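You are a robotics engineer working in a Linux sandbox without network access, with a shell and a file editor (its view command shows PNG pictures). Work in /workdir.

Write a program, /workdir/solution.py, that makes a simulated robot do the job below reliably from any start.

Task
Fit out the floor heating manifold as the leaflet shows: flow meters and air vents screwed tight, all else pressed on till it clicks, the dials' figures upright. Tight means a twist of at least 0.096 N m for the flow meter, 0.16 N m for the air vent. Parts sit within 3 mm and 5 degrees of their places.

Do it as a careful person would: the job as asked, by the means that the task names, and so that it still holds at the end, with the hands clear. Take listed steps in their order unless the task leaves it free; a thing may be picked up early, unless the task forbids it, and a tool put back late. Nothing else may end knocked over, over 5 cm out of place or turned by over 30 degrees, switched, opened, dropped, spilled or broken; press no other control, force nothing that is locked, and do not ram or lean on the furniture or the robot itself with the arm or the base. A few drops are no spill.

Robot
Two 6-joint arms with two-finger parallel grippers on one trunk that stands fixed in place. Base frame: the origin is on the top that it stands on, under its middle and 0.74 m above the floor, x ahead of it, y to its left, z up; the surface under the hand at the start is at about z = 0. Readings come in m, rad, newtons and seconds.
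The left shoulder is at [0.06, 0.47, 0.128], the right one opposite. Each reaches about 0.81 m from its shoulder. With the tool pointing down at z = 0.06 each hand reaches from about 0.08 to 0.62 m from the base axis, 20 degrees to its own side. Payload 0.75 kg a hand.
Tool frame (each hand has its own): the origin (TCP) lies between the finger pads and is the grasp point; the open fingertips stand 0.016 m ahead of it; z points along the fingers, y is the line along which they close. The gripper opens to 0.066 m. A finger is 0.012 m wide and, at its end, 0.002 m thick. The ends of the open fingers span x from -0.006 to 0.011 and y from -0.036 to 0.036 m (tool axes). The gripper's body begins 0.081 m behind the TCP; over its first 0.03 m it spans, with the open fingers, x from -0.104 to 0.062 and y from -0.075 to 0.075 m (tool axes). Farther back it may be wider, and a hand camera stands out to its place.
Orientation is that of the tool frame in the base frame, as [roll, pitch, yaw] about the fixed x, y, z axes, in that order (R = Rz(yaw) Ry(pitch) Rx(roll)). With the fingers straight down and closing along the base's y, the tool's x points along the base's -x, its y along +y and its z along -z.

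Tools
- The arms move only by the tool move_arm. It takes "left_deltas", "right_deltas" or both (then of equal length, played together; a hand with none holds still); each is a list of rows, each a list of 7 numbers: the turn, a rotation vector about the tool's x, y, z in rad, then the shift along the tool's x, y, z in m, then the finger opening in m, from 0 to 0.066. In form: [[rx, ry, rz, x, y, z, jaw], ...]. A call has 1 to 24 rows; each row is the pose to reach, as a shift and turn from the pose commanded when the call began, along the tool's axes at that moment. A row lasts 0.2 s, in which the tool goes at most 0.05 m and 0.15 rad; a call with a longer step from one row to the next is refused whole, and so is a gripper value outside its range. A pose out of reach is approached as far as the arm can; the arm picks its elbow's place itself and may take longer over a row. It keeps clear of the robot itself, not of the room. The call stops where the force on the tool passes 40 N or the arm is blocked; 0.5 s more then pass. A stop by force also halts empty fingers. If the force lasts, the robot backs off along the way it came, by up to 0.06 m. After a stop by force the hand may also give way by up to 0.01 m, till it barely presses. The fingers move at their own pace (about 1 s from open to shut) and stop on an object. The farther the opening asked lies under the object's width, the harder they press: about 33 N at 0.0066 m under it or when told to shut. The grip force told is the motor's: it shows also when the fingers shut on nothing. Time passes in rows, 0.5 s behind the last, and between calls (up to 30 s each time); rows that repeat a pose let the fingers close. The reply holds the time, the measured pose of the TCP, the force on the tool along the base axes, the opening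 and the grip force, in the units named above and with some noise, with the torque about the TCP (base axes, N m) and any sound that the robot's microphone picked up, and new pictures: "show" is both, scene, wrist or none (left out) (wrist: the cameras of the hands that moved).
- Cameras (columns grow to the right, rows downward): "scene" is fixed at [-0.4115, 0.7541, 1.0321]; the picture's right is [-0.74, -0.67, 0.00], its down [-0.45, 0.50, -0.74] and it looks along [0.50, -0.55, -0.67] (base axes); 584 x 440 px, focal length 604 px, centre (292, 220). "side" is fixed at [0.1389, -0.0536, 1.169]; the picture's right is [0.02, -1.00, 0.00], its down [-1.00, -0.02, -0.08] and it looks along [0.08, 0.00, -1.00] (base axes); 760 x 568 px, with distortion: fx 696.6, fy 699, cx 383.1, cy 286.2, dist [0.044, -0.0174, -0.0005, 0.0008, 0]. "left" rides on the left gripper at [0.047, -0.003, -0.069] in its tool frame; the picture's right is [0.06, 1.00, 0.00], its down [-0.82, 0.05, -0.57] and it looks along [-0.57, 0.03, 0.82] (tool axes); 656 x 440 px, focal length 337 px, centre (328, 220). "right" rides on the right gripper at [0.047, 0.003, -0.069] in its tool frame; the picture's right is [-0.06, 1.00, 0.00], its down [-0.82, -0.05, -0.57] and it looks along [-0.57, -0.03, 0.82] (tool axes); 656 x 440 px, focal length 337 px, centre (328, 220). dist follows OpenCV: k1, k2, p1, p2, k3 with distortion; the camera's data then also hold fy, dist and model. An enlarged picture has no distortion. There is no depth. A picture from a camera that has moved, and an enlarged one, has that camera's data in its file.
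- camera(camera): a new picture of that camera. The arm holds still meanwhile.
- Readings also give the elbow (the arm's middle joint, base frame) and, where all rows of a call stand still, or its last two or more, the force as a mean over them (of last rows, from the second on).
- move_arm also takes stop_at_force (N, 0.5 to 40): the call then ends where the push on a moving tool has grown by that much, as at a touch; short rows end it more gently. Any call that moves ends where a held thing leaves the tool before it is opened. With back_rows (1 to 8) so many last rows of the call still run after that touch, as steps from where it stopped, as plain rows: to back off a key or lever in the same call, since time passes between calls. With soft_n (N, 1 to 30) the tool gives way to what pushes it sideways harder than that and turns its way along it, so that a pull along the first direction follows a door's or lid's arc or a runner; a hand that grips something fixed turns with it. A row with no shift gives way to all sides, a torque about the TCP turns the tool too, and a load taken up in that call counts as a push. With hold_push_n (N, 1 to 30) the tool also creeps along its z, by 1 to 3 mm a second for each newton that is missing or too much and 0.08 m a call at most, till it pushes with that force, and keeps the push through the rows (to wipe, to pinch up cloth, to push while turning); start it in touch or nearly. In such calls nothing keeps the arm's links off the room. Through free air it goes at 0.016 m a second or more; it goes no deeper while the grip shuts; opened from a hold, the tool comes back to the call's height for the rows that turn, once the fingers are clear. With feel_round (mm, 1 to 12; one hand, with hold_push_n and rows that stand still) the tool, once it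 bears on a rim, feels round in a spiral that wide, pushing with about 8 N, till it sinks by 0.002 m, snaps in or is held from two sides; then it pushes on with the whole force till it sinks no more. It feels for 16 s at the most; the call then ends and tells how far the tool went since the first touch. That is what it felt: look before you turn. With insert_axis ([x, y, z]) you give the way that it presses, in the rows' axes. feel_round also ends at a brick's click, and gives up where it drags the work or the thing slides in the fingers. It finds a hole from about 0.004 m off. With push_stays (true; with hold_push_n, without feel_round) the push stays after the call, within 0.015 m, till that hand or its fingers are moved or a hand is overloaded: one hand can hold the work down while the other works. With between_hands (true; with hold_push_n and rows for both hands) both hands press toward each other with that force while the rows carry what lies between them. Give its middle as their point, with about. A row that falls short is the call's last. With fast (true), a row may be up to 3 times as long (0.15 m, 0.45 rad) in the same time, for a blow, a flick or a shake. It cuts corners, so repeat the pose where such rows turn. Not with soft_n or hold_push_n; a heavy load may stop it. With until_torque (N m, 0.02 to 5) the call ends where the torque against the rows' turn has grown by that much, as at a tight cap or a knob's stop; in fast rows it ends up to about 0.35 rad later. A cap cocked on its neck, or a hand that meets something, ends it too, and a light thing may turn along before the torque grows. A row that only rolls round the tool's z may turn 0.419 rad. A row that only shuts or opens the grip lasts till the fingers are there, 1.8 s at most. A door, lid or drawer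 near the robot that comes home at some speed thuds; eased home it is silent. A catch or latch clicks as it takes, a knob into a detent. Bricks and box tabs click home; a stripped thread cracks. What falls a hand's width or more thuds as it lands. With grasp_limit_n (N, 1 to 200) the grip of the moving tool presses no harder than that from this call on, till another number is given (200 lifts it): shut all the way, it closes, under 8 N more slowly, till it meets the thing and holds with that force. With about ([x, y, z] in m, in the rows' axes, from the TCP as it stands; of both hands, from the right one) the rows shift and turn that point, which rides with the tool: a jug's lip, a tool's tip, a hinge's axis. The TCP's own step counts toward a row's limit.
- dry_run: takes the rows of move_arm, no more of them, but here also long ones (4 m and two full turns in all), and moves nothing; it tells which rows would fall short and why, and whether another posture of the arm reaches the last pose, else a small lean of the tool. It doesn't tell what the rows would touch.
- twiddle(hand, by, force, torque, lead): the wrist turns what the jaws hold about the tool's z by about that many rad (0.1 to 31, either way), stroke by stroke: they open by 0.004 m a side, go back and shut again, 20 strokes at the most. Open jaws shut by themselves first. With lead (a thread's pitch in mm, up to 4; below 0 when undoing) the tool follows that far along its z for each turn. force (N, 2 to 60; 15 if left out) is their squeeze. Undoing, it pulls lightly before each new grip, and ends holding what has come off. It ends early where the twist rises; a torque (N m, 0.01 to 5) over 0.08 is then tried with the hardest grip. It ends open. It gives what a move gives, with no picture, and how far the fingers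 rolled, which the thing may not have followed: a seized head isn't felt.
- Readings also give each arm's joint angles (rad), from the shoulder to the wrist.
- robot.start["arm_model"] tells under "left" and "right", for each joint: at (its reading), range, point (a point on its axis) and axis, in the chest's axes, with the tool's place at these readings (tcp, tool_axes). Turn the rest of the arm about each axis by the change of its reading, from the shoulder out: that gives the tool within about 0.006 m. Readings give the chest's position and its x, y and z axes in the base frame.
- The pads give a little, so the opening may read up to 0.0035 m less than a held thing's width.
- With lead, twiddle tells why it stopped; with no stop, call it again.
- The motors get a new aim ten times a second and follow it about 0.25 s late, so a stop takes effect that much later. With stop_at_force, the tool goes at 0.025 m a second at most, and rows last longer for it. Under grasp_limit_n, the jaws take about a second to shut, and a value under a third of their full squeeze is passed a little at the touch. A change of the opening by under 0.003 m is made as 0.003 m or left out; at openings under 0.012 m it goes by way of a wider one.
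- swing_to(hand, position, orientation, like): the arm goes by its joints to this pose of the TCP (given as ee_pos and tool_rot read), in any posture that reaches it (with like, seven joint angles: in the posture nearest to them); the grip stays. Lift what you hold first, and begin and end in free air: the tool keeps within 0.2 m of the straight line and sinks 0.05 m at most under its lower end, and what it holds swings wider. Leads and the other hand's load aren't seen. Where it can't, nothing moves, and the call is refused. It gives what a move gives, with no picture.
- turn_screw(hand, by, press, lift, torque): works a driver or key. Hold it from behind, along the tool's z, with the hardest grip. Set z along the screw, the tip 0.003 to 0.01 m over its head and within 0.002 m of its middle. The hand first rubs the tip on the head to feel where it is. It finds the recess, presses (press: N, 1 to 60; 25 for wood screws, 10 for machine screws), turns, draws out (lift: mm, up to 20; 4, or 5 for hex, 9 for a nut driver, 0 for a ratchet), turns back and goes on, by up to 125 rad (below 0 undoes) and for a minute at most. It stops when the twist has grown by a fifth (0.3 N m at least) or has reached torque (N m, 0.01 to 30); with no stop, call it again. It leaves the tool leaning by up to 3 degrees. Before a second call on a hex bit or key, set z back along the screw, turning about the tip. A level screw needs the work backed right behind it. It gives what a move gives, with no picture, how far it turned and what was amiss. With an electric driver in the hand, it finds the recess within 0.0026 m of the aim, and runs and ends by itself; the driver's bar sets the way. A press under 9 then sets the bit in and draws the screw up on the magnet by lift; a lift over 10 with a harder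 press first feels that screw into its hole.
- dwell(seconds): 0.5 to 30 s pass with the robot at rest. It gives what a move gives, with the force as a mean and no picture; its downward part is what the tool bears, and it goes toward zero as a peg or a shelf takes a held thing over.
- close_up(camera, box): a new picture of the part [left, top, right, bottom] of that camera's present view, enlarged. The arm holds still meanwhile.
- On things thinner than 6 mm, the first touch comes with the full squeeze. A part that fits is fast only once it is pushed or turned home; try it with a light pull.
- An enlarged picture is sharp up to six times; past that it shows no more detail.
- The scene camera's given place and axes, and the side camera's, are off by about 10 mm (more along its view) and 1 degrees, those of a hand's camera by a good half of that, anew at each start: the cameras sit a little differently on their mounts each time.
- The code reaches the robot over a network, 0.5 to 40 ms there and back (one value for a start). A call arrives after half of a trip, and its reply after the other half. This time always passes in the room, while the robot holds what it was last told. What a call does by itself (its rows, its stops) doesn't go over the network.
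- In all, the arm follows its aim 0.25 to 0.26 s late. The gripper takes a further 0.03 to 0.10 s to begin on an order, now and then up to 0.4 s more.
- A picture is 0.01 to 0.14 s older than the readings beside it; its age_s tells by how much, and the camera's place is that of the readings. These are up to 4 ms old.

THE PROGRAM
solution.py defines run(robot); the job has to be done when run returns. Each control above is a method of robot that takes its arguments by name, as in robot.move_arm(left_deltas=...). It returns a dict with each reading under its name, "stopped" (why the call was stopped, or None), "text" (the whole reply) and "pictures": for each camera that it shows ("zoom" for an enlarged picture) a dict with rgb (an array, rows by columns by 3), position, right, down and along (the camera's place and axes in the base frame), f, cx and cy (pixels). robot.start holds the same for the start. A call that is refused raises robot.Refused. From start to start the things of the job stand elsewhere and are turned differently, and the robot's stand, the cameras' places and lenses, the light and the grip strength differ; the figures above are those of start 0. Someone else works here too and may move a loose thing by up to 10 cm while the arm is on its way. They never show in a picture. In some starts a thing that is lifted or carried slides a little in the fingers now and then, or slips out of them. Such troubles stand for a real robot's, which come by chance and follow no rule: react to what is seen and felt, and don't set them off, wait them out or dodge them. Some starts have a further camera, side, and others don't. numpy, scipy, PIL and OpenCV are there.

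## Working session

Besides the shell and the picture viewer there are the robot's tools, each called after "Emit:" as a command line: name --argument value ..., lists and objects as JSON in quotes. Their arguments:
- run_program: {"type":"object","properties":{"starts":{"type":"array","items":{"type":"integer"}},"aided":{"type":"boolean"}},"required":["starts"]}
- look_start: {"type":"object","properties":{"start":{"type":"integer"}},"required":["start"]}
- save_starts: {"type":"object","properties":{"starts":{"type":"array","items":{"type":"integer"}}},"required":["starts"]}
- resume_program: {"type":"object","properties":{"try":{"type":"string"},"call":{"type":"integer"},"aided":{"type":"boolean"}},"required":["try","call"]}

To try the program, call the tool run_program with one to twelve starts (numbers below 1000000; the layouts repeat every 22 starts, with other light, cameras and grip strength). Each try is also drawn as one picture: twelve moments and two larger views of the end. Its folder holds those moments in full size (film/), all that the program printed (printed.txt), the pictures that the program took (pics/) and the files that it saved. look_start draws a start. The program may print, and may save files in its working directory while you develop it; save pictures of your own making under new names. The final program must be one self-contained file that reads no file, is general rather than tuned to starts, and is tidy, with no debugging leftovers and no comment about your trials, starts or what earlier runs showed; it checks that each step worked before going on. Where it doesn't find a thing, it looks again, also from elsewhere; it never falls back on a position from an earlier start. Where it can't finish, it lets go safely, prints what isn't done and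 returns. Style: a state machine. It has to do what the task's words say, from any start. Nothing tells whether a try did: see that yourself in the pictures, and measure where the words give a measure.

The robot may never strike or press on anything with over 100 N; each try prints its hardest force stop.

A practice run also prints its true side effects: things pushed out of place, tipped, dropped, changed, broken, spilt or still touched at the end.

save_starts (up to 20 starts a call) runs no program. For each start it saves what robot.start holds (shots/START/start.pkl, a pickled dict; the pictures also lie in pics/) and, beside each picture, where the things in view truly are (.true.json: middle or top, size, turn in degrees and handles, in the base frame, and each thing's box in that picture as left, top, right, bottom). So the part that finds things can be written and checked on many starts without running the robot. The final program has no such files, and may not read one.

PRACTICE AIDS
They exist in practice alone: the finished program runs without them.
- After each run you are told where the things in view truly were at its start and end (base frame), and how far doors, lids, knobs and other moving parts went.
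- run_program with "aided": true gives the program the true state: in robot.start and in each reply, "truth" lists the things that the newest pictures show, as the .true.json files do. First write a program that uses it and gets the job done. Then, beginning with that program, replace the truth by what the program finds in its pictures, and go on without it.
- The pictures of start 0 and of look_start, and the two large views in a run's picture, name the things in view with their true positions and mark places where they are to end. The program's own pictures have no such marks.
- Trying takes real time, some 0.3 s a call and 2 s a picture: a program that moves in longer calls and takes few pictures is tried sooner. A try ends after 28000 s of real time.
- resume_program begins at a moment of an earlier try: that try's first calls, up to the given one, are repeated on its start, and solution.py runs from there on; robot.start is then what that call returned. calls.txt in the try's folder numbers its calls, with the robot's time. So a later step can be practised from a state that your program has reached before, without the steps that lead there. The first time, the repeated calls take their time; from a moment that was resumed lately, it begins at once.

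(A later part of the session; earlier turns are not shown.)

```bash
cd /workdir && cat src/a_base.py src/b_shapes.py src/c_bench.py
```

```text
import collections
import contextlib
import dataclasses
import enum
import functools
import itertools
import math
import re
from dataclasses import dataclass

import cv2
import numpy as np
from scipy.spatial.transform import Rotation

cv2.setNumThreads(1)

MM = 0.001
DEG, TURN = np.pi / 180, 2 * np.pi
X, Y, Z = np.eye(3)


# ---------------------------------------------------------------- geometry

def norm(v):
    return np.linalg.norm(v, axis=-1)


def unit(v):
    return v / np.maximum(norm(v), 1e-12)[..., None]


def turn(vector):
    return cv2.Rodrigues(np.asarray(vector, float))[0]


def about_y(angle):
    c, s = math.cos(angle), math.sin(angle)
    return np.array([[c, 0, s], [0, 1, 0], [-s, 0, c]])


def about_z(angle):
    c, s = math.cos(angle), math.sin(angle)
    return np.array([[c, -s, 0], [s, c, 0], [0, 0, 1]])


def turn_vector(matrix):
    return Rotation.from_matrix(matrix).as_rotvec()


def angle_between(a, b):
    return np.arccos(np.clip(unit(a) @ unit(b), -1, 1))


def turn_onto(a, b):
    """The shortest turn that takes direction a to direction b."""
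    axis = np.cross(a, b)
    if norm(axis) < 1e-9:
        axis = np.cross(a, X if abs(a[0]) < 0.9 else Y)
    return turn(unit(axis) * angle_between(a, b))


def heading(angle):
    return np.array([np.cos(angle), np.sin(angle), 0.0])


def wrap(angle):
    return (angle + np.pi) % (2 * np.pi) - np.pi


class Pose:
    """A rigid transform. pose @ pose chains two, pose(points) maps points."""

    def __init__(self, p=(0, 0, 0), R=None):
        self.p = np.array(p, float)
        self.R = np.eye(3) if R is None else R

    def __matmul__(self, other):
        return Pose(self(other.p), self.R @ other.R)

    def __call__(self, points):
        return np.asarray(points) @ self.R.T + self.p

    @property
    def inv(self):
        return Pose(-self.p @ self.R, self.R.T)

    @property
    def axis(self):
        return self.R[:, 2]

    def shifted(self, shift):
        return Pose(self.p + shift, self.R)

    def turned(self, vector, pivot):
        R = turn(vector)
        return Pose(pivot + R @ (self.p - pivot), R @ self.R)

    def twisted(self, twist, pivot):
        return self.turned(twist[:3], pivot).shifted(twist[3:])

    def twist_to(self, other):
        return np.r_[turn_vector(other.R @ self.R.T), other.p - self.p]

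    def toward(self, other, share):
        return self.twisted(self.twist_to(other) * share, self.p)


# ---------------------------------------------------------------- shapes and their edges

# For each material, a mix of red, green and blue that rises where the material ends.
# An edge between two materials is read in the mix of the one listed first.
MIXES = {
    "dark": (1.0, 0.0, -0.6),
    "red": (-0.2, 1.0, 0.0),
    "blue": (1.0, 0.0, -0.3),
    "brass": (-0.22, 0.0, 1.0),
    "white": (0.5, 0.0, -1.0),
    "wood": (-0.8, 0.0, 0.8),
    "bright": (-0.5, -0.5, 0.0),
}
MATERIALS = list(MIXES)
MIX = np.array(list(MIXES.values()), np.float32)
DOT_SPACING = 3 * MM


@dataclass
class Edges:
    """Points on edges, each with its direction, the way out of its material and that material."""
    point: np.ndarray
    along: np.ndarray
    out: np.ndarray
    material: np.ndarray

    def __len__(self):
        return len(self.point)

    def __getitem__(self, keep):
        return Edges(self.point[keep], self.along[keep], self.out[keep], self.material[keep])

    def placed(self, pose):
        return Edges(pose(self.point), self.along @ pose.R.T, self.out @ pose.R.T, self.material)

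    @staticmethod
    def of(point, along, out, material):
        point, along, out = np.broadcast_arrays(point, along, out)
        return Edges(point, along, out, np.full(len(point), MATERIALS.index(material)))

    @staticmethod
    def join(pieces):
        if not pieces:
            return Edges.of(np.zeros((0, 3)), X, Y, "dark")
        return Edges(*(np.concatenate([getattr(piece, name) for piece in pieces])
                       for name in ("point", "along", "out", "material")))


class Lathe:
    """A turned shape round the z axis.

    The profile runs up the outside and down the inside. Each of its rows is
    radius and height in mm, and the material from there to the next row. A fourth
    entry names the mix in which to read an outline at that row, if not its material's.
    """

    def __init__(self, *profile, step=1.5 * MM):
        self.r, self.z = np.array([row[:2] for row in profile], float).T * MM
        self.skin = [row[2] for row in profile[:-1]]
        self.outline = [row[3] if len(row) > 3 else None for row in profile]
        self.run = unit(np.c_[np.diff(self.r), np.diff(self.z)])
        self.normal = np.c_[self.run[:, 1], -self.run[:, 0]]
        self.radius, self.bottom, self.top = self.r.max(), self.z.min(), self.z.max()
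        self.middle, self.step = (self.bottom + self.top) / 2 * Z, step
        self.closed = profile[0][:2] == profile[-1][:2]
        self.hull = np.array([r * heading(k * np.pi / 6) + z * Z for k in range(12) for r, z in zip(self.r, self.z)])

    def dots(self):
        """Points spread evenly over the surface, their normals and their materials."""
        lengths = np.hypot(np.diff(self.r), np.diff(self.z))
        dots = []
        for band, length in enumerate(lengths):
            count = int(np.pi * (self.r[band] + self.r[band + 1]) * length / DOT_SPACING ** 2)
            for k in range(count):
                radial, run = heading(2.4 * k), (0.1 + 0.8 * (k + 0.5) / count) * length * self.run[band]
                dots.append(((self.r[band] + run[0]) * radial + (self.z[band] + run[1]) * Z,
                             self.normal[band, 0] * radial + self.normal[band, 1] * Z, MATERIALS.index(self.skin[band])))
        return [np.array(column) for column in zip(*dots)]

    def seen_dots(self, pose, eye, every=1):
        """The dots that an eye sees, their materials and how squarely each of them faces it."""
        (points, normals, materials), eye = (column[::every] for column in self.dots), pose.inv(eye)
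        facing = (unit(eye - points) * normals).sum(1)
        keep = facing > 0.25
        keep[keep] = ~self.covers(points[keep], eye)
        return pose(points[keep]), materials[keep], facing[keep]

    def covers(self, points, eye):
        """Whether the shape lies between each point and the eye."""
        ray = unit(eye - points)[:, None, :]
        start = points[:, None, :]
        r0, z0, dr, dz = self.r[:-1], self.z[:-1], np.diff(self.r), np.diff(self.z) + 1e-6
        slope = dr / dz
        level, rise = r0 + slope * (start[..., 2] - z0), slope * ray[..., 2]
        a = (ray[..., :2] ** 2).sum(-1) - rise ** 2 + 1e-12
        b = (ray[..., :2] * start[..., :2]).sum(-1) - level * rise
        square = b * b - a * ((start[..., :2] ** 2).sum(-1) - level ** 2)
        root = np.sqrt(np.maximum(square, 0))
        hit = np.zeros(a.shape, bool)
        for reach in ((root - b) / a, (-root - b) / a):
            share = (start[..., 2] + reach * ray[..., 2] - z0) / dz
            hit |= (square > 0) & (reach > 0.6 * MM) & (share >= 0) & (share <= 1)
        return hit.any(1)

    def rim(self, before, after, eye, step):
        """The edge between two bands of the profile, where it is an outline or a change of material."""
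        r, z = self.r[after], self.z[after]
        angles = np.linspace(0, 2 * np.pi, max(10, int(2 * np.pi * r / step)), endpoint=False)
        radial = np.c_[np.cos(angles), np.sin(angles), 0 * angles]
        point, along = r * radial + z * Z, np.cross(Z, radial)
        bands = (before, after)
        normals = [self.normal[k, 0] * radial + self.normal[k, 1] * Z for k in bands]
        facing = [((eye - point) * n).sum(1) > 0 for n in normals]
        skins = [self.skin[k] for k in bands]
        found = []
        if self.normal[before] @ self.run[after] < 0:
            for k in (0, 1):
                if skins[k]:
                    outline = Edges.of(point, along, normals[0] + normals[1], self.outline[after] or skins[k])
                    found.append(outline[facing[k] & ~facing[1 - k]])
        if skins[0] != skins[1]:
            k = min((0, 1), key=lambda i: MATERIALS.index(skins[i]) if skins[i] else len(MATERIALS))
            out = (self.run[bands[k], 0] * radial + self.run[bands[k], 1] * Z) * (1 - 2 * k)
            found.append(Edges.of(point, along, out, skins[k])[facing[0] & facing[1]])
        return found

    def flanks(self, band, eye, step):
        """The two lines along which the eye's rays graze a band of the profile."""
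        nr, nz = self.normal[band]
        length = np.hypot(np.diff(self.r)[band], np.diff(self.z)[band])
        if nr < 0.05 or length < 1.5 * MM or not self.skin[band]:
            return []
        cosine = (nr * self.r[band] + nz * (self.z[band] - eye[2])) / (nr * norm(eye[:2]) + 1e-9)
        if abs(cosine) >= 1:
            return []
        count = int(np.ceil(length / step))
        distance = ((np.arange(count) + 0.5) / count * length)[:, None]
        found = []
        for side in (-1, 1):
            radial = heading(np.arctan2(eye[1], eye[0]) + side * np.arccos(cosine))
            along = self.run[band, 0] * radial + self.run[band, 1] * Z
            start = self.r[band] * radial + self.z[band] * Z
            found.append(Edges.of(start + distance * along, along, nr * radial + nz * Z, self.skin[band]))
        return found

    def edges(self, pose, eye, step=None):
        """The edges that an eye sees of the shape at this pose."""
        eye, step = pose.inv(eye), step or self.step
        found = []
        for band in range(len(self.skin)):
            if band or self.closed:
                found += self.rim(band - 1, band, eye, step)
            found += self.flanks(band, eye, step)
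        found = Edges.join(found)
        lifted = found.point + 0.1 * MM * unit(found.out)
        return found[~self.covers(lifted, eye)].placed(pose)


def box(x0, x1, y0, y1, z0, z1):
    """A solid from sizes in mm: the pose of its middle, its half sizes, and whether it is round."""
    low, high = np.array([x0, y0, z0]) * MM, np.array([x1, y1, z1]) * MM
    return Pose((low + high) / 2), (high - low) / 2, False


def post(x, y, radius, z0, z1):
    return *box(x - radius, x + radius, y - radius, y + radius, z0, z1)[:2], True


def placed(solids, pose):
    return [(pose @ middle, half, is_round) for middle, half, is_round in solids]


class Solids:
    """Boxes and cylinders, to test lines of sight and clearances against."""

    def __init__(self, solids):
        self.middle = np.array([solid[0].p for solid in solids])[:, None]
        self.axes = np.array([solid[0].R for solid in solids])
        self.half = np.array([solid[1] for solid in solids])[:, None]
        self.round = np.array([solid[2] for solid in solids])[:, None]

    def hulls(self):
        """For each solid, points whose convex hull it is."""
        corners = np.array([(x, y, z) for x in (-1, 1) for y in (-1, 1) for z in (-1, 1)])
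        rims = np.array([heading(k * np.pi / 6) + z * Z for k in range(12) for z in (-1, 1)])
        return [(rims if is_round else corners) * half @ axes.T + middle
                for middle, axes, half, is_round in zip(self.middle, self.axes, self.half, self.round)]

    def covers(self, points, eye):
        """Whether a solid lies between each point and the eye."""
        ray = unit(eye - points)
        start, ray = (points + 1.5 * MM * ray - self.middle) @ self.axes, ray @ self.axes + 1e-9
        near, far = (-self.half - start) / ray, (self.half - start) / ray
        enter, leave = np.minimum(near, far).max(2), np.maximum(near, far).min(2)
        a, b = (ray[..., :2] ** 2).sum(2), (ray[..., :2] * start[..., :2]).sum(2)
        square = b * b - a * ((start[..., :2] ** 2).sum(2) - (self.half[..., 0] - 0.4 * MM) ** 2)
        root = np.sqrt(np.maximum(square, 0))
        enter = np.where(self.round, np.maximum(enter, (-root - b) / a), enter)
        leave = np.where(self.round, np.minimum(leave, (root - b) / a), leave)
        return ((leave > np.maximum(enter, 0)) & (enter < norm(eye - points))).any(0)

    def gaps(self, points, chosen=slice(None)):
        x, y, z = np.abs((points - self.middle[chosen]) @ self.axes[chosen]).transpose(2, 0, 1)
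        half, is_round = self.half[chosen], self.round[chosen]
        x, y = np.where(is_round, np.sqrt(x * x + y * y), x), np.where(is_round, 0, y)
        x, y, z = x - half[..., 0], y - half[..., 1], z - half[..., 2]
        outside = np.sqrt(np.maximum(x, 0) ** 2 + np.maximum(y, 0) ** 2 + np.maximum(z, 0) ** 2)
        return outside + np.minimum(np.maximum(np.maximum(x, y), z), 0)

    def clearance(self, points, radii, enough):
        """The least gap between these balls and the solids, or enough if it is more than that."""
        middle = points.mean(0)
        near = self.gaps(middle[None])[:, 0] < (norm(points - middle) + radii).max() + enough
        return (self.gaps(points, near) - radii).min(initial=enough)


def rectangle_edges(centre, u, v, material, step):
    """The border of the rectangle with this centre and these half sides."""
    pieces = []
    for along, out in ((u, v), (u, -v), (v, u), (v, -u)):
        count = max(2, int(2 * norm(along) / step))
        share = (np.arange(count)[:, None] + 0.5) / count * 2 - 1
        pieces.append(Edges.of(centre + out + share * along, unit(along), unit(out), material))
    return Edges.join(pieces)


# ---------------------------------------------------------------- the manifold and its block
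# In mm from the middle of the manifold's board at table height, x ahead and y to the left.

BOARD_TOP, BOARD_HALF = 17.4, (95, 195)
BLOCK_TOP, BLOCK_X, BLOCK_Y = 22.4, (-105, 155), (237.6, 354)
BLOCK_HOLES = [(-80 + 70 * i, y, radius) for y, radii in ((260, (8.5,) * 4), (332, (7.5, 7.5, 4.5, 4.5)))
               for i, radius in enumerate(radii)]
CIRCUITS_Y, POCKET_Y, VENT_Y = (75, 25, -25, -75), 138, -135
FLOW_X, RETURN_X = 50, -50
BARS = ((FLOW_X, 85.4, "red"), (RETURN_X, 70.4, "blue"))  # x, height of the middle, colour
PORT_TOP, VALVE_SHOULDER, VALVE_TOP = 112.4, 98, 108.4
POCKET_RISE, VENT_RISE = 35.8, 27  # over the middle of their bar


def socket(radius, bottom, top, bore, footed=False):
    foot = [(radius + 1, bottom, None)] * footed
    return Lathe(*foot, (radius, bottom, "brass"), (radius, top - 1, "brass"), (radius - 1, top, "brass"),
                 (bore + 1, top, "brass", "bright"), (bore, top - 1, "dark", "bright"), (bore, top - 9, None),
                 step=2.5 * MM)


def bench_shapes():
    port = socket(17, 101.6, PORT_TOP, 8.3, footed=True)
    valve = Lathe((20, 86.1, None), (18.7, 86.1, "brass"), (18.7, VALVE_SHOULDER, "brass"),
                  (14.8, VALVE_SHOULDER, "brass"), (14.8, VALVE_TOP - 1.2, "brass"), (13.6, VALVE_TOP, "brass"),
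                  (0, VALVE_TOP, None), step=2.5 * MM)
    shapes = [(shape, Pose([x * MM, y * MM, 0]))
              for y in CIRCUITS_Y for shape, x in ((port, FLOW_X), (valve, RETURN_X))]
    for x, level, colour in BARS:
        cap = Lathe((15.2, 171, colour), (15.2, 181.3, colour), (0, 181.3, None), step=2.5 * MM)
        shapes += [(socket(8.6, level + 18, level + POCKET_RISE, 4.4), Pose([x * MM, POCKET_Y * MM, 0])),
                   (socket(13.2, level + 17, level + VENT_RISE, 7.3), Pose([x * MM, VENT_Y * MM, 0])),
                   (cap, Pose([x * MM, 0, level * MM], turn(-X * np.pi / 2)))]
    for x, y, radius in BLOCK_HOLES:
        hole = Lathe((radius + 1, BLOCK_TOP, "wood"), (radius, BLOCK_TOP, "dark", "bright"),
                     (radius, BLOCK_TOP - 5, None), step=2.5 * MM)
        shapes.append((hole, Pose([x * MM, y * MM, 0])))
    return shapes


def bench_solids():
    boxes = [(-BOARD_HALF[0], BOARD_HALF[0], -BOARD_HALF[1], BOARD_HALF[1], -20, BOARD_TOP),
             (*BLOCK_X, *BLOCK_Y, -20, BLOCK_TOP),
             *((-84, 84, y - 10, y + 10, 0, BOARD_TOP + 2) for y in (-100, 100))]
    posts = [post for y in CIRCUITS_Y for post in ((FLOW_X, y, 17, 101, PORT_TOP - 1),
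                                                   (RETURN_X, y, 18.7, 86, VALVE_SHOULDER),
                                                   (RETURN_X, y, 14.8, VALVE_SHOULDER, VALVE_TOP - 1))]
    for x, level, _ in BARS:
        boxes += [(x - 15.5, x + 15.5, -112, 112, level - 16, level + 15.5),
                  (x - 17, x + 17, 112, 169, level - 18, level + 17),
                  (x - 12, x + 12, 169, 180.5, level - 12, level + 12),
                  (x - 16, x + 16, -161, -112, level - 17, level + 16),
                  (x - 11, x + 11, -86, 86, level - 40, level - 16)]
        boxes += [(x - 12, x + 12, y - 8, y + 8, 0, level - 16) for y in (-100, 100)]
        posts += [(x, POCKET_Y, 8.6, level, level + POCKET_RISE - 1), (x, VENT_Y, 13.2, level, level + VENT_RISE - 1)]
    return [box(*sizes) for sizes in boxes] + [post(*sizes) for sizes in posts]


BENCH_SHAPES, BENCH_SOLIDS = bench_shapes(), bench_solids()
BENCH = Solids(BENCH_SOLIDS)
BENCH_CAPS = [place(shape.hull) for shape, place in BENCH_SHAPES if shape.skin[0] in ("red", "blue")]


def bench_edges(eye):
    """The edges of manifold, board and block that face an eye."""
    pieces = [shape.edges(place, eye) for shape, place in BENCH_SHAPES]
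    pieces.append(rectangle_edges(BOARD_TOP * MM * Z, BOARD_HALF[0] * MM * X, BOARD_HALF[1] * MM * Y, "bright", 8 * MM))
    block = rectangle_edges(np.array([np.mean(BLOCK_X), np.mean(BLOCK_Y), BLOCK_TOP]) * MM,
                            np.ptp(BLOCK_X) / 2 * MM * X, np.ptp(BLOCK_Y) / 2 * MM * Y, "wood", 8 * MM)
    pieces.append(block[((eye - block.point) * block.out).sum(1) < 0])
    for x, level, colour in BARS:
        if eye[0] < (x - 36) * MM:
            label = np.array([x - 16.3, 0, level]) * MM
            pieces.append(rectangle_edges(label, 25 * MM * Y, 6.2 * MM * Z, colour, 3 * MM))
    return Edges.join(pieces)


# The leaflet is an A3 sheet that leans back. Its frame has its origin under the middle of its lower edge.
LEAFLET_HALF = np.array([210, 148.5]) * MM
LEAFLET_SHEET = Pose(R=turn(30 * DEG * Y)) @ Pose(LEAFLET_HALF[1] * Z)
LEAFLET_SOLIDS = placed([box(-4, 10, -215, 215, -152, 153)], LEAFLET_SHEET) + [box(30, 150, -215, 215, 0, 50)]
LEAFLET_BORDER = rectangle_edges(np.zeros(3), LEAFLET_HALF[0] * Y, LEAFLET_HALF[1] * Z, "bright", 16 * MM).placed(LEAFLET_SHEET)

# In the robot's frame: the wall, the mast and the feet of the arms.
ROOM_SOLIDS = [box(755, 900, -1500, 1500, 0, 1000), post(0, 0, 50, 0, 70),
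               *placed([post(0, 0, 32, 0, 900)], Pose(0.06 * Z, turn(-30 * DEG * Y))),
               *(solid for y in (-470, 470) for solid in (post(60, y, 105, 0, 22), post(60, y, 62, 0, 180),
                                                          box(-160, 0, y - 60, y + 60, 0, 110)))]
# The robot lets no hand into these zones round its own body, going by the joints' readings.
KEEP_OUT = Solids([*placed([post(0, 0, 66, 0, 900)], Pose(0.06 * Z, turn(-30 * DEG * Y))),
                   *(post(x, foot + y, 71, -40, 84) for foot in (-470, 470)
                     for x, y in ((99, 26), (99, 0), (99, -26), (72, 26), (72, -26), (45, 39), (45, -39)))])
```

```bash
cd /workdir && cat src/c_parts.py src/d_view.py
```

```text
# ---------------------------------------------------------------- the loose parts

DOWN = np.diag([-1.0, 1.0, -1.0])
JAW_OPEN, PLAY = 66 * MM, 8 * MM


@dataclass(eq=False)
class Grip:
    pose: Pose  # of the tool in the part's frame
    width: float

    @property
    def opening(self):
        return min(self.width + PLAY, JAW_OPEN)

    def tool(self, pose, spin):
        return pose @ Pose(R=about_z(spin)) @ self.pose


@dataclass(eq=False)
class Kind:
    name: str
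    shape: Lathe
    rests: tuple   # the tilts of its axis at which it can lie on a top, in degrees
    count: int
    body: tuple    # cylinders that hold it: radius, bottom and top in mm
    grips: list    # the best first
    rough: list    # further grips, only to get it out of a tight place
    two_way: bool = False  # whether it is the same upside down

    @property
    def width(self):
        return self.grips[0].width

    def at_rest(self, middle, tilt, bearing):
        """The part lying on the table at this tilt (degrees), with its middle over this point."""
        part = Part(self, Pose(R=about_z(bearing) @ about_y(tilt * DEG)))
        return Part(self, part.pose.shifted(np.r_[(middle - part.middle)[:2], -part.lowest]))


@dataclass(eq=False)
class Part:
    kind: Kind
    pose: Pose
    doubt: float = 0.0  # how far off the pose may be
    merit: float = 1.0  # how well it fitted the picture
    read: bool = False  # for a dial: whether the pose's x is known to be the top of its figures

    @property
    def middle(self):
        return self.pose(self.kind.shape.middle)

    @property
    def tilt(self):
        return angle_between(self.pose.axis, Z)

    @property
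    def lowest(self):
        shape = self.kind.shape
        return self.pose.p[2] + (shape.z * np.cos(self.tilt) - shape.r * np.sin(self.tilt)).min()

    @property
    def on_seat(self):
        return self.lowest > 0.07

    @property
    def propped(self):
        return np.abs(np.array(self.kind.rests) * DEG - self.tilt).min() > 0.5 * DEG

    @property
    def likelihood(self):
        """Parts seldom lie otherwise than in their first way, or elsewhere than on the table."""
        return 0.85 ** (int(abs(self.tilt - self.kind.rests[0] * DEG) > DEG) + int(self.lowest > 5 * MM))

    @property
    def solids(self):
        return placed([post(0, 0, *sizes) for sizes in self.kind.body], self.pose)


def grips(width, *rows, cants=(0,), offsets=(0,)):
    """Each row gives a height on the part's axis (mm), the tool's lean to either side about its
    closing line (degrees), and how far beyond the TCP that point lies between the fingers (mm).
    A cant tilts the closing line itself (degrees), an offset shifts the tool along it (mm)."""
    return [Grip(Pose(height * MM * Z, DOWN @ turn(cant * DEG * X) @ about_y(side * lean * DEG))
                 @ Pose(np.array([-2, offset, -depth]) * MM), width * MM)
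            for cant in cants for offset in offsets for height, lean, depth in rows
            for side in ((-1, 1) if lean % 180 else (1,))]


def rim_grips(width, top):
    """Shallow grips on the upper rim of a flat part."""
    return [grip for cant in (0, 10, -10, 20, -20) for lean in (0, 10, 22, 35, 48)
            for grip in grips(width, (top - 4.5 - width / 2 * math.sin(abs(cant) * DEG), lean, 16), cants=(cant,))]


END_TO_END = grips(62, (31, 0, 11), (31, 0, 13), cants=(90, -90))
FINGERTIPS = grips(0, (5, 0, 16), (6, 15, 16), (7.5, 35, 16), cants=(0, 15, -15))  # for pushing, over a point of the table


def dial(colour):
    shape = Lathe((0, 0, "brass"), (3, 0, "brass"), (4, 2.3, "brass"), (4, 19.7, colour), (18.3, 19.7, colour),
                  (20, 21.3, colour), (20, 35, colour), (17.9, 35, "white"), (0, 35, None))
    return Kind(f"{colour} dial", shape, (0, 52, 90, 180), 1, ((4, 0, 20), (20, 20, 35)),
                grips(40, (28, 0, 6), (28, 15, 6), (28, 30, 6), (28, 45, 6), (28, 65, 6), (28, 135, 15), (28, 180, 12)),
                rim_grips(40, 35))


METER = Kind("flow meter",
             Lathe((0, 0, "brass"), (7.1, 0, "brass", "wood"), (7.8, 1, "brass"), (7.8, 10, "dark"), (11.8, 10, "dark"),
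                   (11.8, 22, "dark"), (8, 26, "white"), (8, 60, "white"), (6.5, 62, "white"), (0, 62, None)),
             (95.5, 0), 4, ((8, 0, 9), (12, 9, 24), (8, 24, 62)),
             grips(16, (39, 60, 11), (39, 72, 10.5), (39, 50, 11.5), (39, 85, 9.5), (40, 40, 12), (39, 110, 10.5),
                   (42, 0, 5), (42, 25, 6)),
             grips(16, *itertools.product((36, 52), (90, 70, 110, 50, 130), (12,)), offsets=(0, 2.5, -2.5)) + END_TO_END)
VENT = Kind("air vent",
            Lathe((0, 0, "brass"), (6.2, 0, "brass", "wood"), (6.9, 1, "brass"), (6.9, 10, "brass"), (11, 10, "brass"),
                  (15, 18, "brass"), (15, 38, "brass"), (15.15, 50, "brass"), (13, 53, "brass"), (4.5, 53, "dark"),
                  (4.5, 62, "dark"), (0, 62, None)),
            (89.5, 0), 2, ((7, 0, 9), (15.3, 11, 53), (4.5, 53, 62)),
            grips(30, (34, 60, 7), (34, 72, 7), (34, 50, 7), (34, 85, 7), (35, 40, 7), (34, 60, 11), (34, 75, 11),
                  (34, 110, 9), (35, 0, 5), (35, 25, 6)),
            grips(14, (1.5, 100, 11), (2, 115, 11), (2, 130, 11)) + END_TO_END
            + grips(9, (61, 80, 12), (60.5, 65, 12), (60, 50, 12), offsets=(0, 2.5, -2.5)))
COLLAR = Kind("locking collar",
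              Lathe((12.7, 0, "red"), (16.2, 0, "red"), (16.2, 16, "red"), (12.7, 16, "red"), (12.7, 0, None)),
              (0, 90), 4, ((16.5, 0, 16),),
              grips(33, (3.2, 0, 16), (4.8, 15, 16), (6.2, 30, 16), (7, 42, 16), (8, 60, 10), (8, 90, 8)),
              rim_grips(33, 16), two_way=True)
RING = Kind("adapter ring",
            Lathe((15.4, 0, "dark"), (17.9, 0, "dark"), (17.9, 12, "dark"), (15.4, 12, "dark"), (15.4, 0, None)),
            (0, 90), 4, ((18, 0, 12),),
            grips(36, (3.2, 0, 16), (5, 15, 16), (6.5, 30, 16), (6, 50, 11), (6, 90, 8)),
            rim_grips(36, 12), two_way=True)
ACTUATOR = Kind("valve actuator",
                Lathe((0, 9, "white"), (18, 9, "white"), (18, 0, "white"), (22.1, 0, "white"), (22.1, 11, "dark"),
                      (22.1, 13, "white"), (22.1, 42, "white"), (17, 48, "white"), (10, 48, "blue"), (10, 50.5, "blue"),
                      (9, 51.5, "blue"), (0, 51.5, None)),
                (0, 90, 180), 4, ((22, 0, 46), (12, 46, 52)),
                grips(44, (30, 0, 6), (30, 15, 6), (30, 30, 6), (30, 45, 6), (28, 62, 4), (26, 135, 6)),
                rim_grips(44, 40) + grips(44, *itertools.product((22,), (90, 70, 110, 160), (11,))))
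DIALS = RED_DIAL, BLUE_DIAL = dial("red"), dial("blue")
KINDS = (METER, VENT, COLLAR, RING, ACTUATOR, RED_DIAL, BLUE_DIAL)


# ---------------------------------------------------------------- pictures

@dataclass
class Fit:
    pose: Pose
    information: np.ndarray  # on a twist about the pivot, from the picture alone
    share: float             # of the edge points in view that were found
    count: int               # of the edge points in view

    @property
    def worth(self):
        return self.share * self.count ** 0.4


class View:
    """A picture, the pose of its camera (right, down, along) and the pixels that the hand hides."""

    def __init__(self, picture, camera):
        self.rgb = picture["rgb"]
        self.f, self.centre = picture["f"], np.array([picture["cx"], picture["cy"]]) - 0.5
        self.camera, self.anchored = camera, False
        self.hidden = np.zeros(self.rgb.shape[:2], np.uint8)
        self.size = np.array(self.rgb.shape[1::-1])
        level = max(float(np.median(self.rgb[::8, ::8].max(2))), 60.0)
        self.smooth = cv2.GaussianBlur(self.rgb.astype(np.float32) / level, (0, 0), 0.7)

    def project(self, points):
        local = self.camera.inv(points)
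        return local[..., :2] / np.maximum(local[..., 2:], 1e-3) * self.f + self.centre

    def rays(self, pixels):
        flat = (np.asarray(pixels, float) - self.centre) / self.f
        return np.concatenate([flat, np.ones_like(flat[..., :1])], -1) @ self.camera.R.T

    def on_level(self, pixels, height):
        rays = self.rays(pixels)
        return self.camera.p + rays * (height - self.camera.p[2]) / np.minimum(rays[..., 2:], -1e-3)

    def hide(self, points, margin=3):
        """Marks the hull of these points as hidden."""
        depth = self.camera.inv(points)[:, 2] - 0.02
        ahead, behind = depth > 0, depth <= 0
        if not ahead.any():
            return
        share = (depth[ahead, None] / (depth[ahead, None] - depth[behind]))[..., None]
        cuts = points[ahead, None] + share * (points[behind] - points[ahead, None])
        hull = cv2.convexHull(self.project(np.r_[points[ahead], cuts.reshape(-1, 3)]).round().astype(np.int32))
        cv2.fillConvexPoly(self.hidden, hull, 1)
        cv2.polylines(self.hidden, [hull], True, 1, 2 * margin)

    def shows(self, pixels, border=2):
        inside = ((pixels >= border) & (pixels <= self.size - 1 - border)).all(-1)
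        return inside & (self.at(self.hidden, pixels) == 0)

    def at(self, image, pixels):
        index = np.clip(np.rint(pixels), 0, self.size - 1).astype(int)
        return image[index[..., 1], index[..., 0]]

    def trace(self, edges):
        """The edge points in view, their pixels and their outward normals in the picture."""
        pixels = self.project(edges.point)
        keep = self.shows(pixels)
        edges, pixels = edges[keep], pixels[keep]
        along = unit(self.project(edges.point + 1e-4 * edges.along) - pixels)
        normals = np.c_[along[:, 1], -along[:, 0]]
        outward = ((self.project(edges.point + 1e-4 * edges.out) - pixels) * normals).sum(1)
        return edges, pixels, normals * np.where(outward < 0, -1, 1)[:, None]

    def crossings(self, pixels, normals, material, reach):
        """Offsets along each normal at which the material seems to end, and their strengths."""
        offsets = np.arange(-reach - 2, reach + 3)
        sideways = np.c_[normals[:, 1], -normals[:, 0]]
        line = pixels[:, None] + offsets[None, :, None] * normals[:, None]
        values = 0
        for side in (-1.2, 0, 1.2):
            where = (line + side * sideways[:, None]).astype(np.float32)
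            values = values + cv2.remap(self.smooth, where, None, cv2.INTER_LINEAR, borderMode=cv2.BORDER_REPLICATE)
        values = np.einsum("ijk,ik->ij", values, MIX[material]) / 3
        slope = (values[:, 2:] - values[:, :-2]) / 2
        left, middle, right = slope[:, :-2], slope[:, 1:-1], slope[:, 2:]
        peak = (middle > left) & (middle >= right) & (middle > 0.008) & self.shows(line[:, 2:-2], 1)
        fine = 0.5 * (left - right) / np.minimum(left - 2 * middle + right, -1e-9)
        strength = np.where(peak, middle ** 2 / (middle ** 2 + 0.03 ** 2), 0)
        best = np.argsort(-strength, 1)[:, :4]
        return np.take_along_axis(offsets[2:-2] + np.clip(fine, -1, 1), best, 1), np.take_along_axis(strength, best, 1)

    def fit(self, edges_at, pose, pivot, spread, reaches=(8, 3)):
        """Moves a model onto its edges in the picture.

        edges_at(pose) gives the model's edges. The columns of spread are the twists
        about the pivot by which the pose may be off, one standard deviation each.
        """
        start, state = pose, np.zeros(spread.shape[1])
        for reach in reaches:
            edges, pixels, normals = self.trace(edges_at(pose))
            if len(edges) < 12:
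                return Fit(pose, np.zeros((6, 6)), 0.0, len(edges))
            offsets, strengths = self.crossings(pixels, normals, edges.material, reach)
            local = self.camera.inv(edges.point)
            pull = np.c_[normals, -(normals * local[:, :2]).sum(1) / local[:, 2]] * (self.f / local[:, 2:])
            pull = pull @ self.camera.R.T
            slopes = np.c_[np.cross(edges.point - pivot - (spread @ state)[3:], pull), pull]
            rows, base = slopes @ spread, state
            for width in np.geomspace(reach * 0.6, max(0.8, reach * 0.15), 8):
                miss = offsets - (rows @ (state - base))[:, None]
                odds = strengths * np.exp(-0.5 * (miss / width) ** 2)
                odds = odds / (odds.sum(1, keepdims=True) + 0.15)
                weight, trust = odds.sum(1), 0.25 / width ** 2
                normal = trust * (rows.T * weight) @ rows + np.eye(len(state))
                state = state + np.linalg.solve(normal, trust * rows.T @ (odds * miss).sum(1) - state)
            pose = start.twisted(spread @ state, pivot)
        found = (np.minimum(2 * strengths, 1) * (np.abs(miss) < 1.3)).max(1)
        return Fit(pose, trust * (slopes.T * weight) @ slopes, float(found.mean()), len(edges))

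    def search(self, edges, reach, turns=(0,), scales=(1,), shrink=2, keep=3):
        """The best slides of a model across the picture, as (pixels before, pixels after) of its edge points."""
        edges, pixels, normals = self.trace(edges)
        if len(edges) < 12:
            return []
        pick = np.linspace(0, len(edges) - 1, min(len(edges), 250)).astype(int)
        edges, pixels, normals = edges[pick], pixels[pick], normals[pick]
        small = cv2.resize(self.smooth, None, fx=1 / shrink, fy=1 / shrink, interpolation=cv2.INTER_AREA)
        free = cv2.resize(self.hidden, small.shape[1::-1], interpolation=cv2.INTER_NEAREST) == 0
        span = int(np.ceil(reach / shrink))
        sectors = np.rint(np.arctan2(normals[:, 1], normals[:, 0]) / (np.pi / 6)).astype(int) % 12
        maps = {}
        for material in set(edges.material):
            mixed = small @ MIX[material]
            du, dv = (cv2.Sobel(mixed, cv2.CV_32F, *order, scale=1 / 8) for order in ((1, 0), (0, 1)))
            for sector in set(sectors[edges.material == material]):
                c, s, _ = heading(sector * np.pi / 6)
                slope = np.maximum(c * du + s * dv - np.abs(c * dv - s * du), 0)
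                value = np.where(free, slope / (slope + 0.03), 0.15).astype(np.float32)
                maps[material, sector] = np.pad(cv2.GaussianBlur(value, (0, 0), 1.0), span, constant_values=0.15)
        middle, results = pixels.mean(0), []
        for angle in turns:
            for scale in scales:
                moved = middle + scale * (pixels - middle) @ turn(angle * Z)[:2, :2].T
                cells = np.clip((moved + 0.5) // shrink, 0, np.array(small.shape[1::-1]) - 1).astype(int)
                total = sum(maps[m, s][v:v + 2 * span + 1, u:u + 2 * span + 1]
                            for m, s, (u, v) in zip(edges.material, sectors, cells))
                peaks = np.argwhere(total == cv2.dilate(total, np.ones((7, 7))))
                results += [(total[v, u], moved + (np.array([u, v]) - span) * shrink) for v, u in peaks]
        results.sort(key=lambda result: -result[0])
        chosen = []
        for _, after in results[:60]:
            if len(chosen) < keep and all(norm(after - other).mean() > 2.5 * shrink for other in chosen):
                chosen.append(after)
        return [(edges.point, after) for after in chosen]

    def locate(self, edges_at, pose, pivot, spread, reach, **options):
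        """Like fit, for a model that may be up to reach pixels off."""
        best = Fit(pose, np.zeros((6, 6)), 0.0, 0)
        for points, pixels in self.search(edges_at(pose), reach, **options):
            state = np.zeros(spread.shape[1])
            for _ in range(3):
                images = [self.project(Pose().twisted(spread @ (state + nudge), pivot)(points)).ravel()
                          for nudge in np.r_[[0 * state], 0.01 * np.eye(len(state))]]
                rows = (np.array(images[1:]) - images[0]).T / 0.01
                trust = 2.0 / len(points)
                state = state + np.linalg.solve(trust * rows.T @ rows + np.eye(len(state)),
                                                trust * rows.T @ (pixels.ravel() - images[0]) - state)
            shift = spread @ state
            result = self.fit(edges_at, pose.twisted(shift, pivot), pivot + shift[3:], spread, (10, 5, 3))
            best = max(best, result, key=lambda fit: fit.worth)
        return best
```

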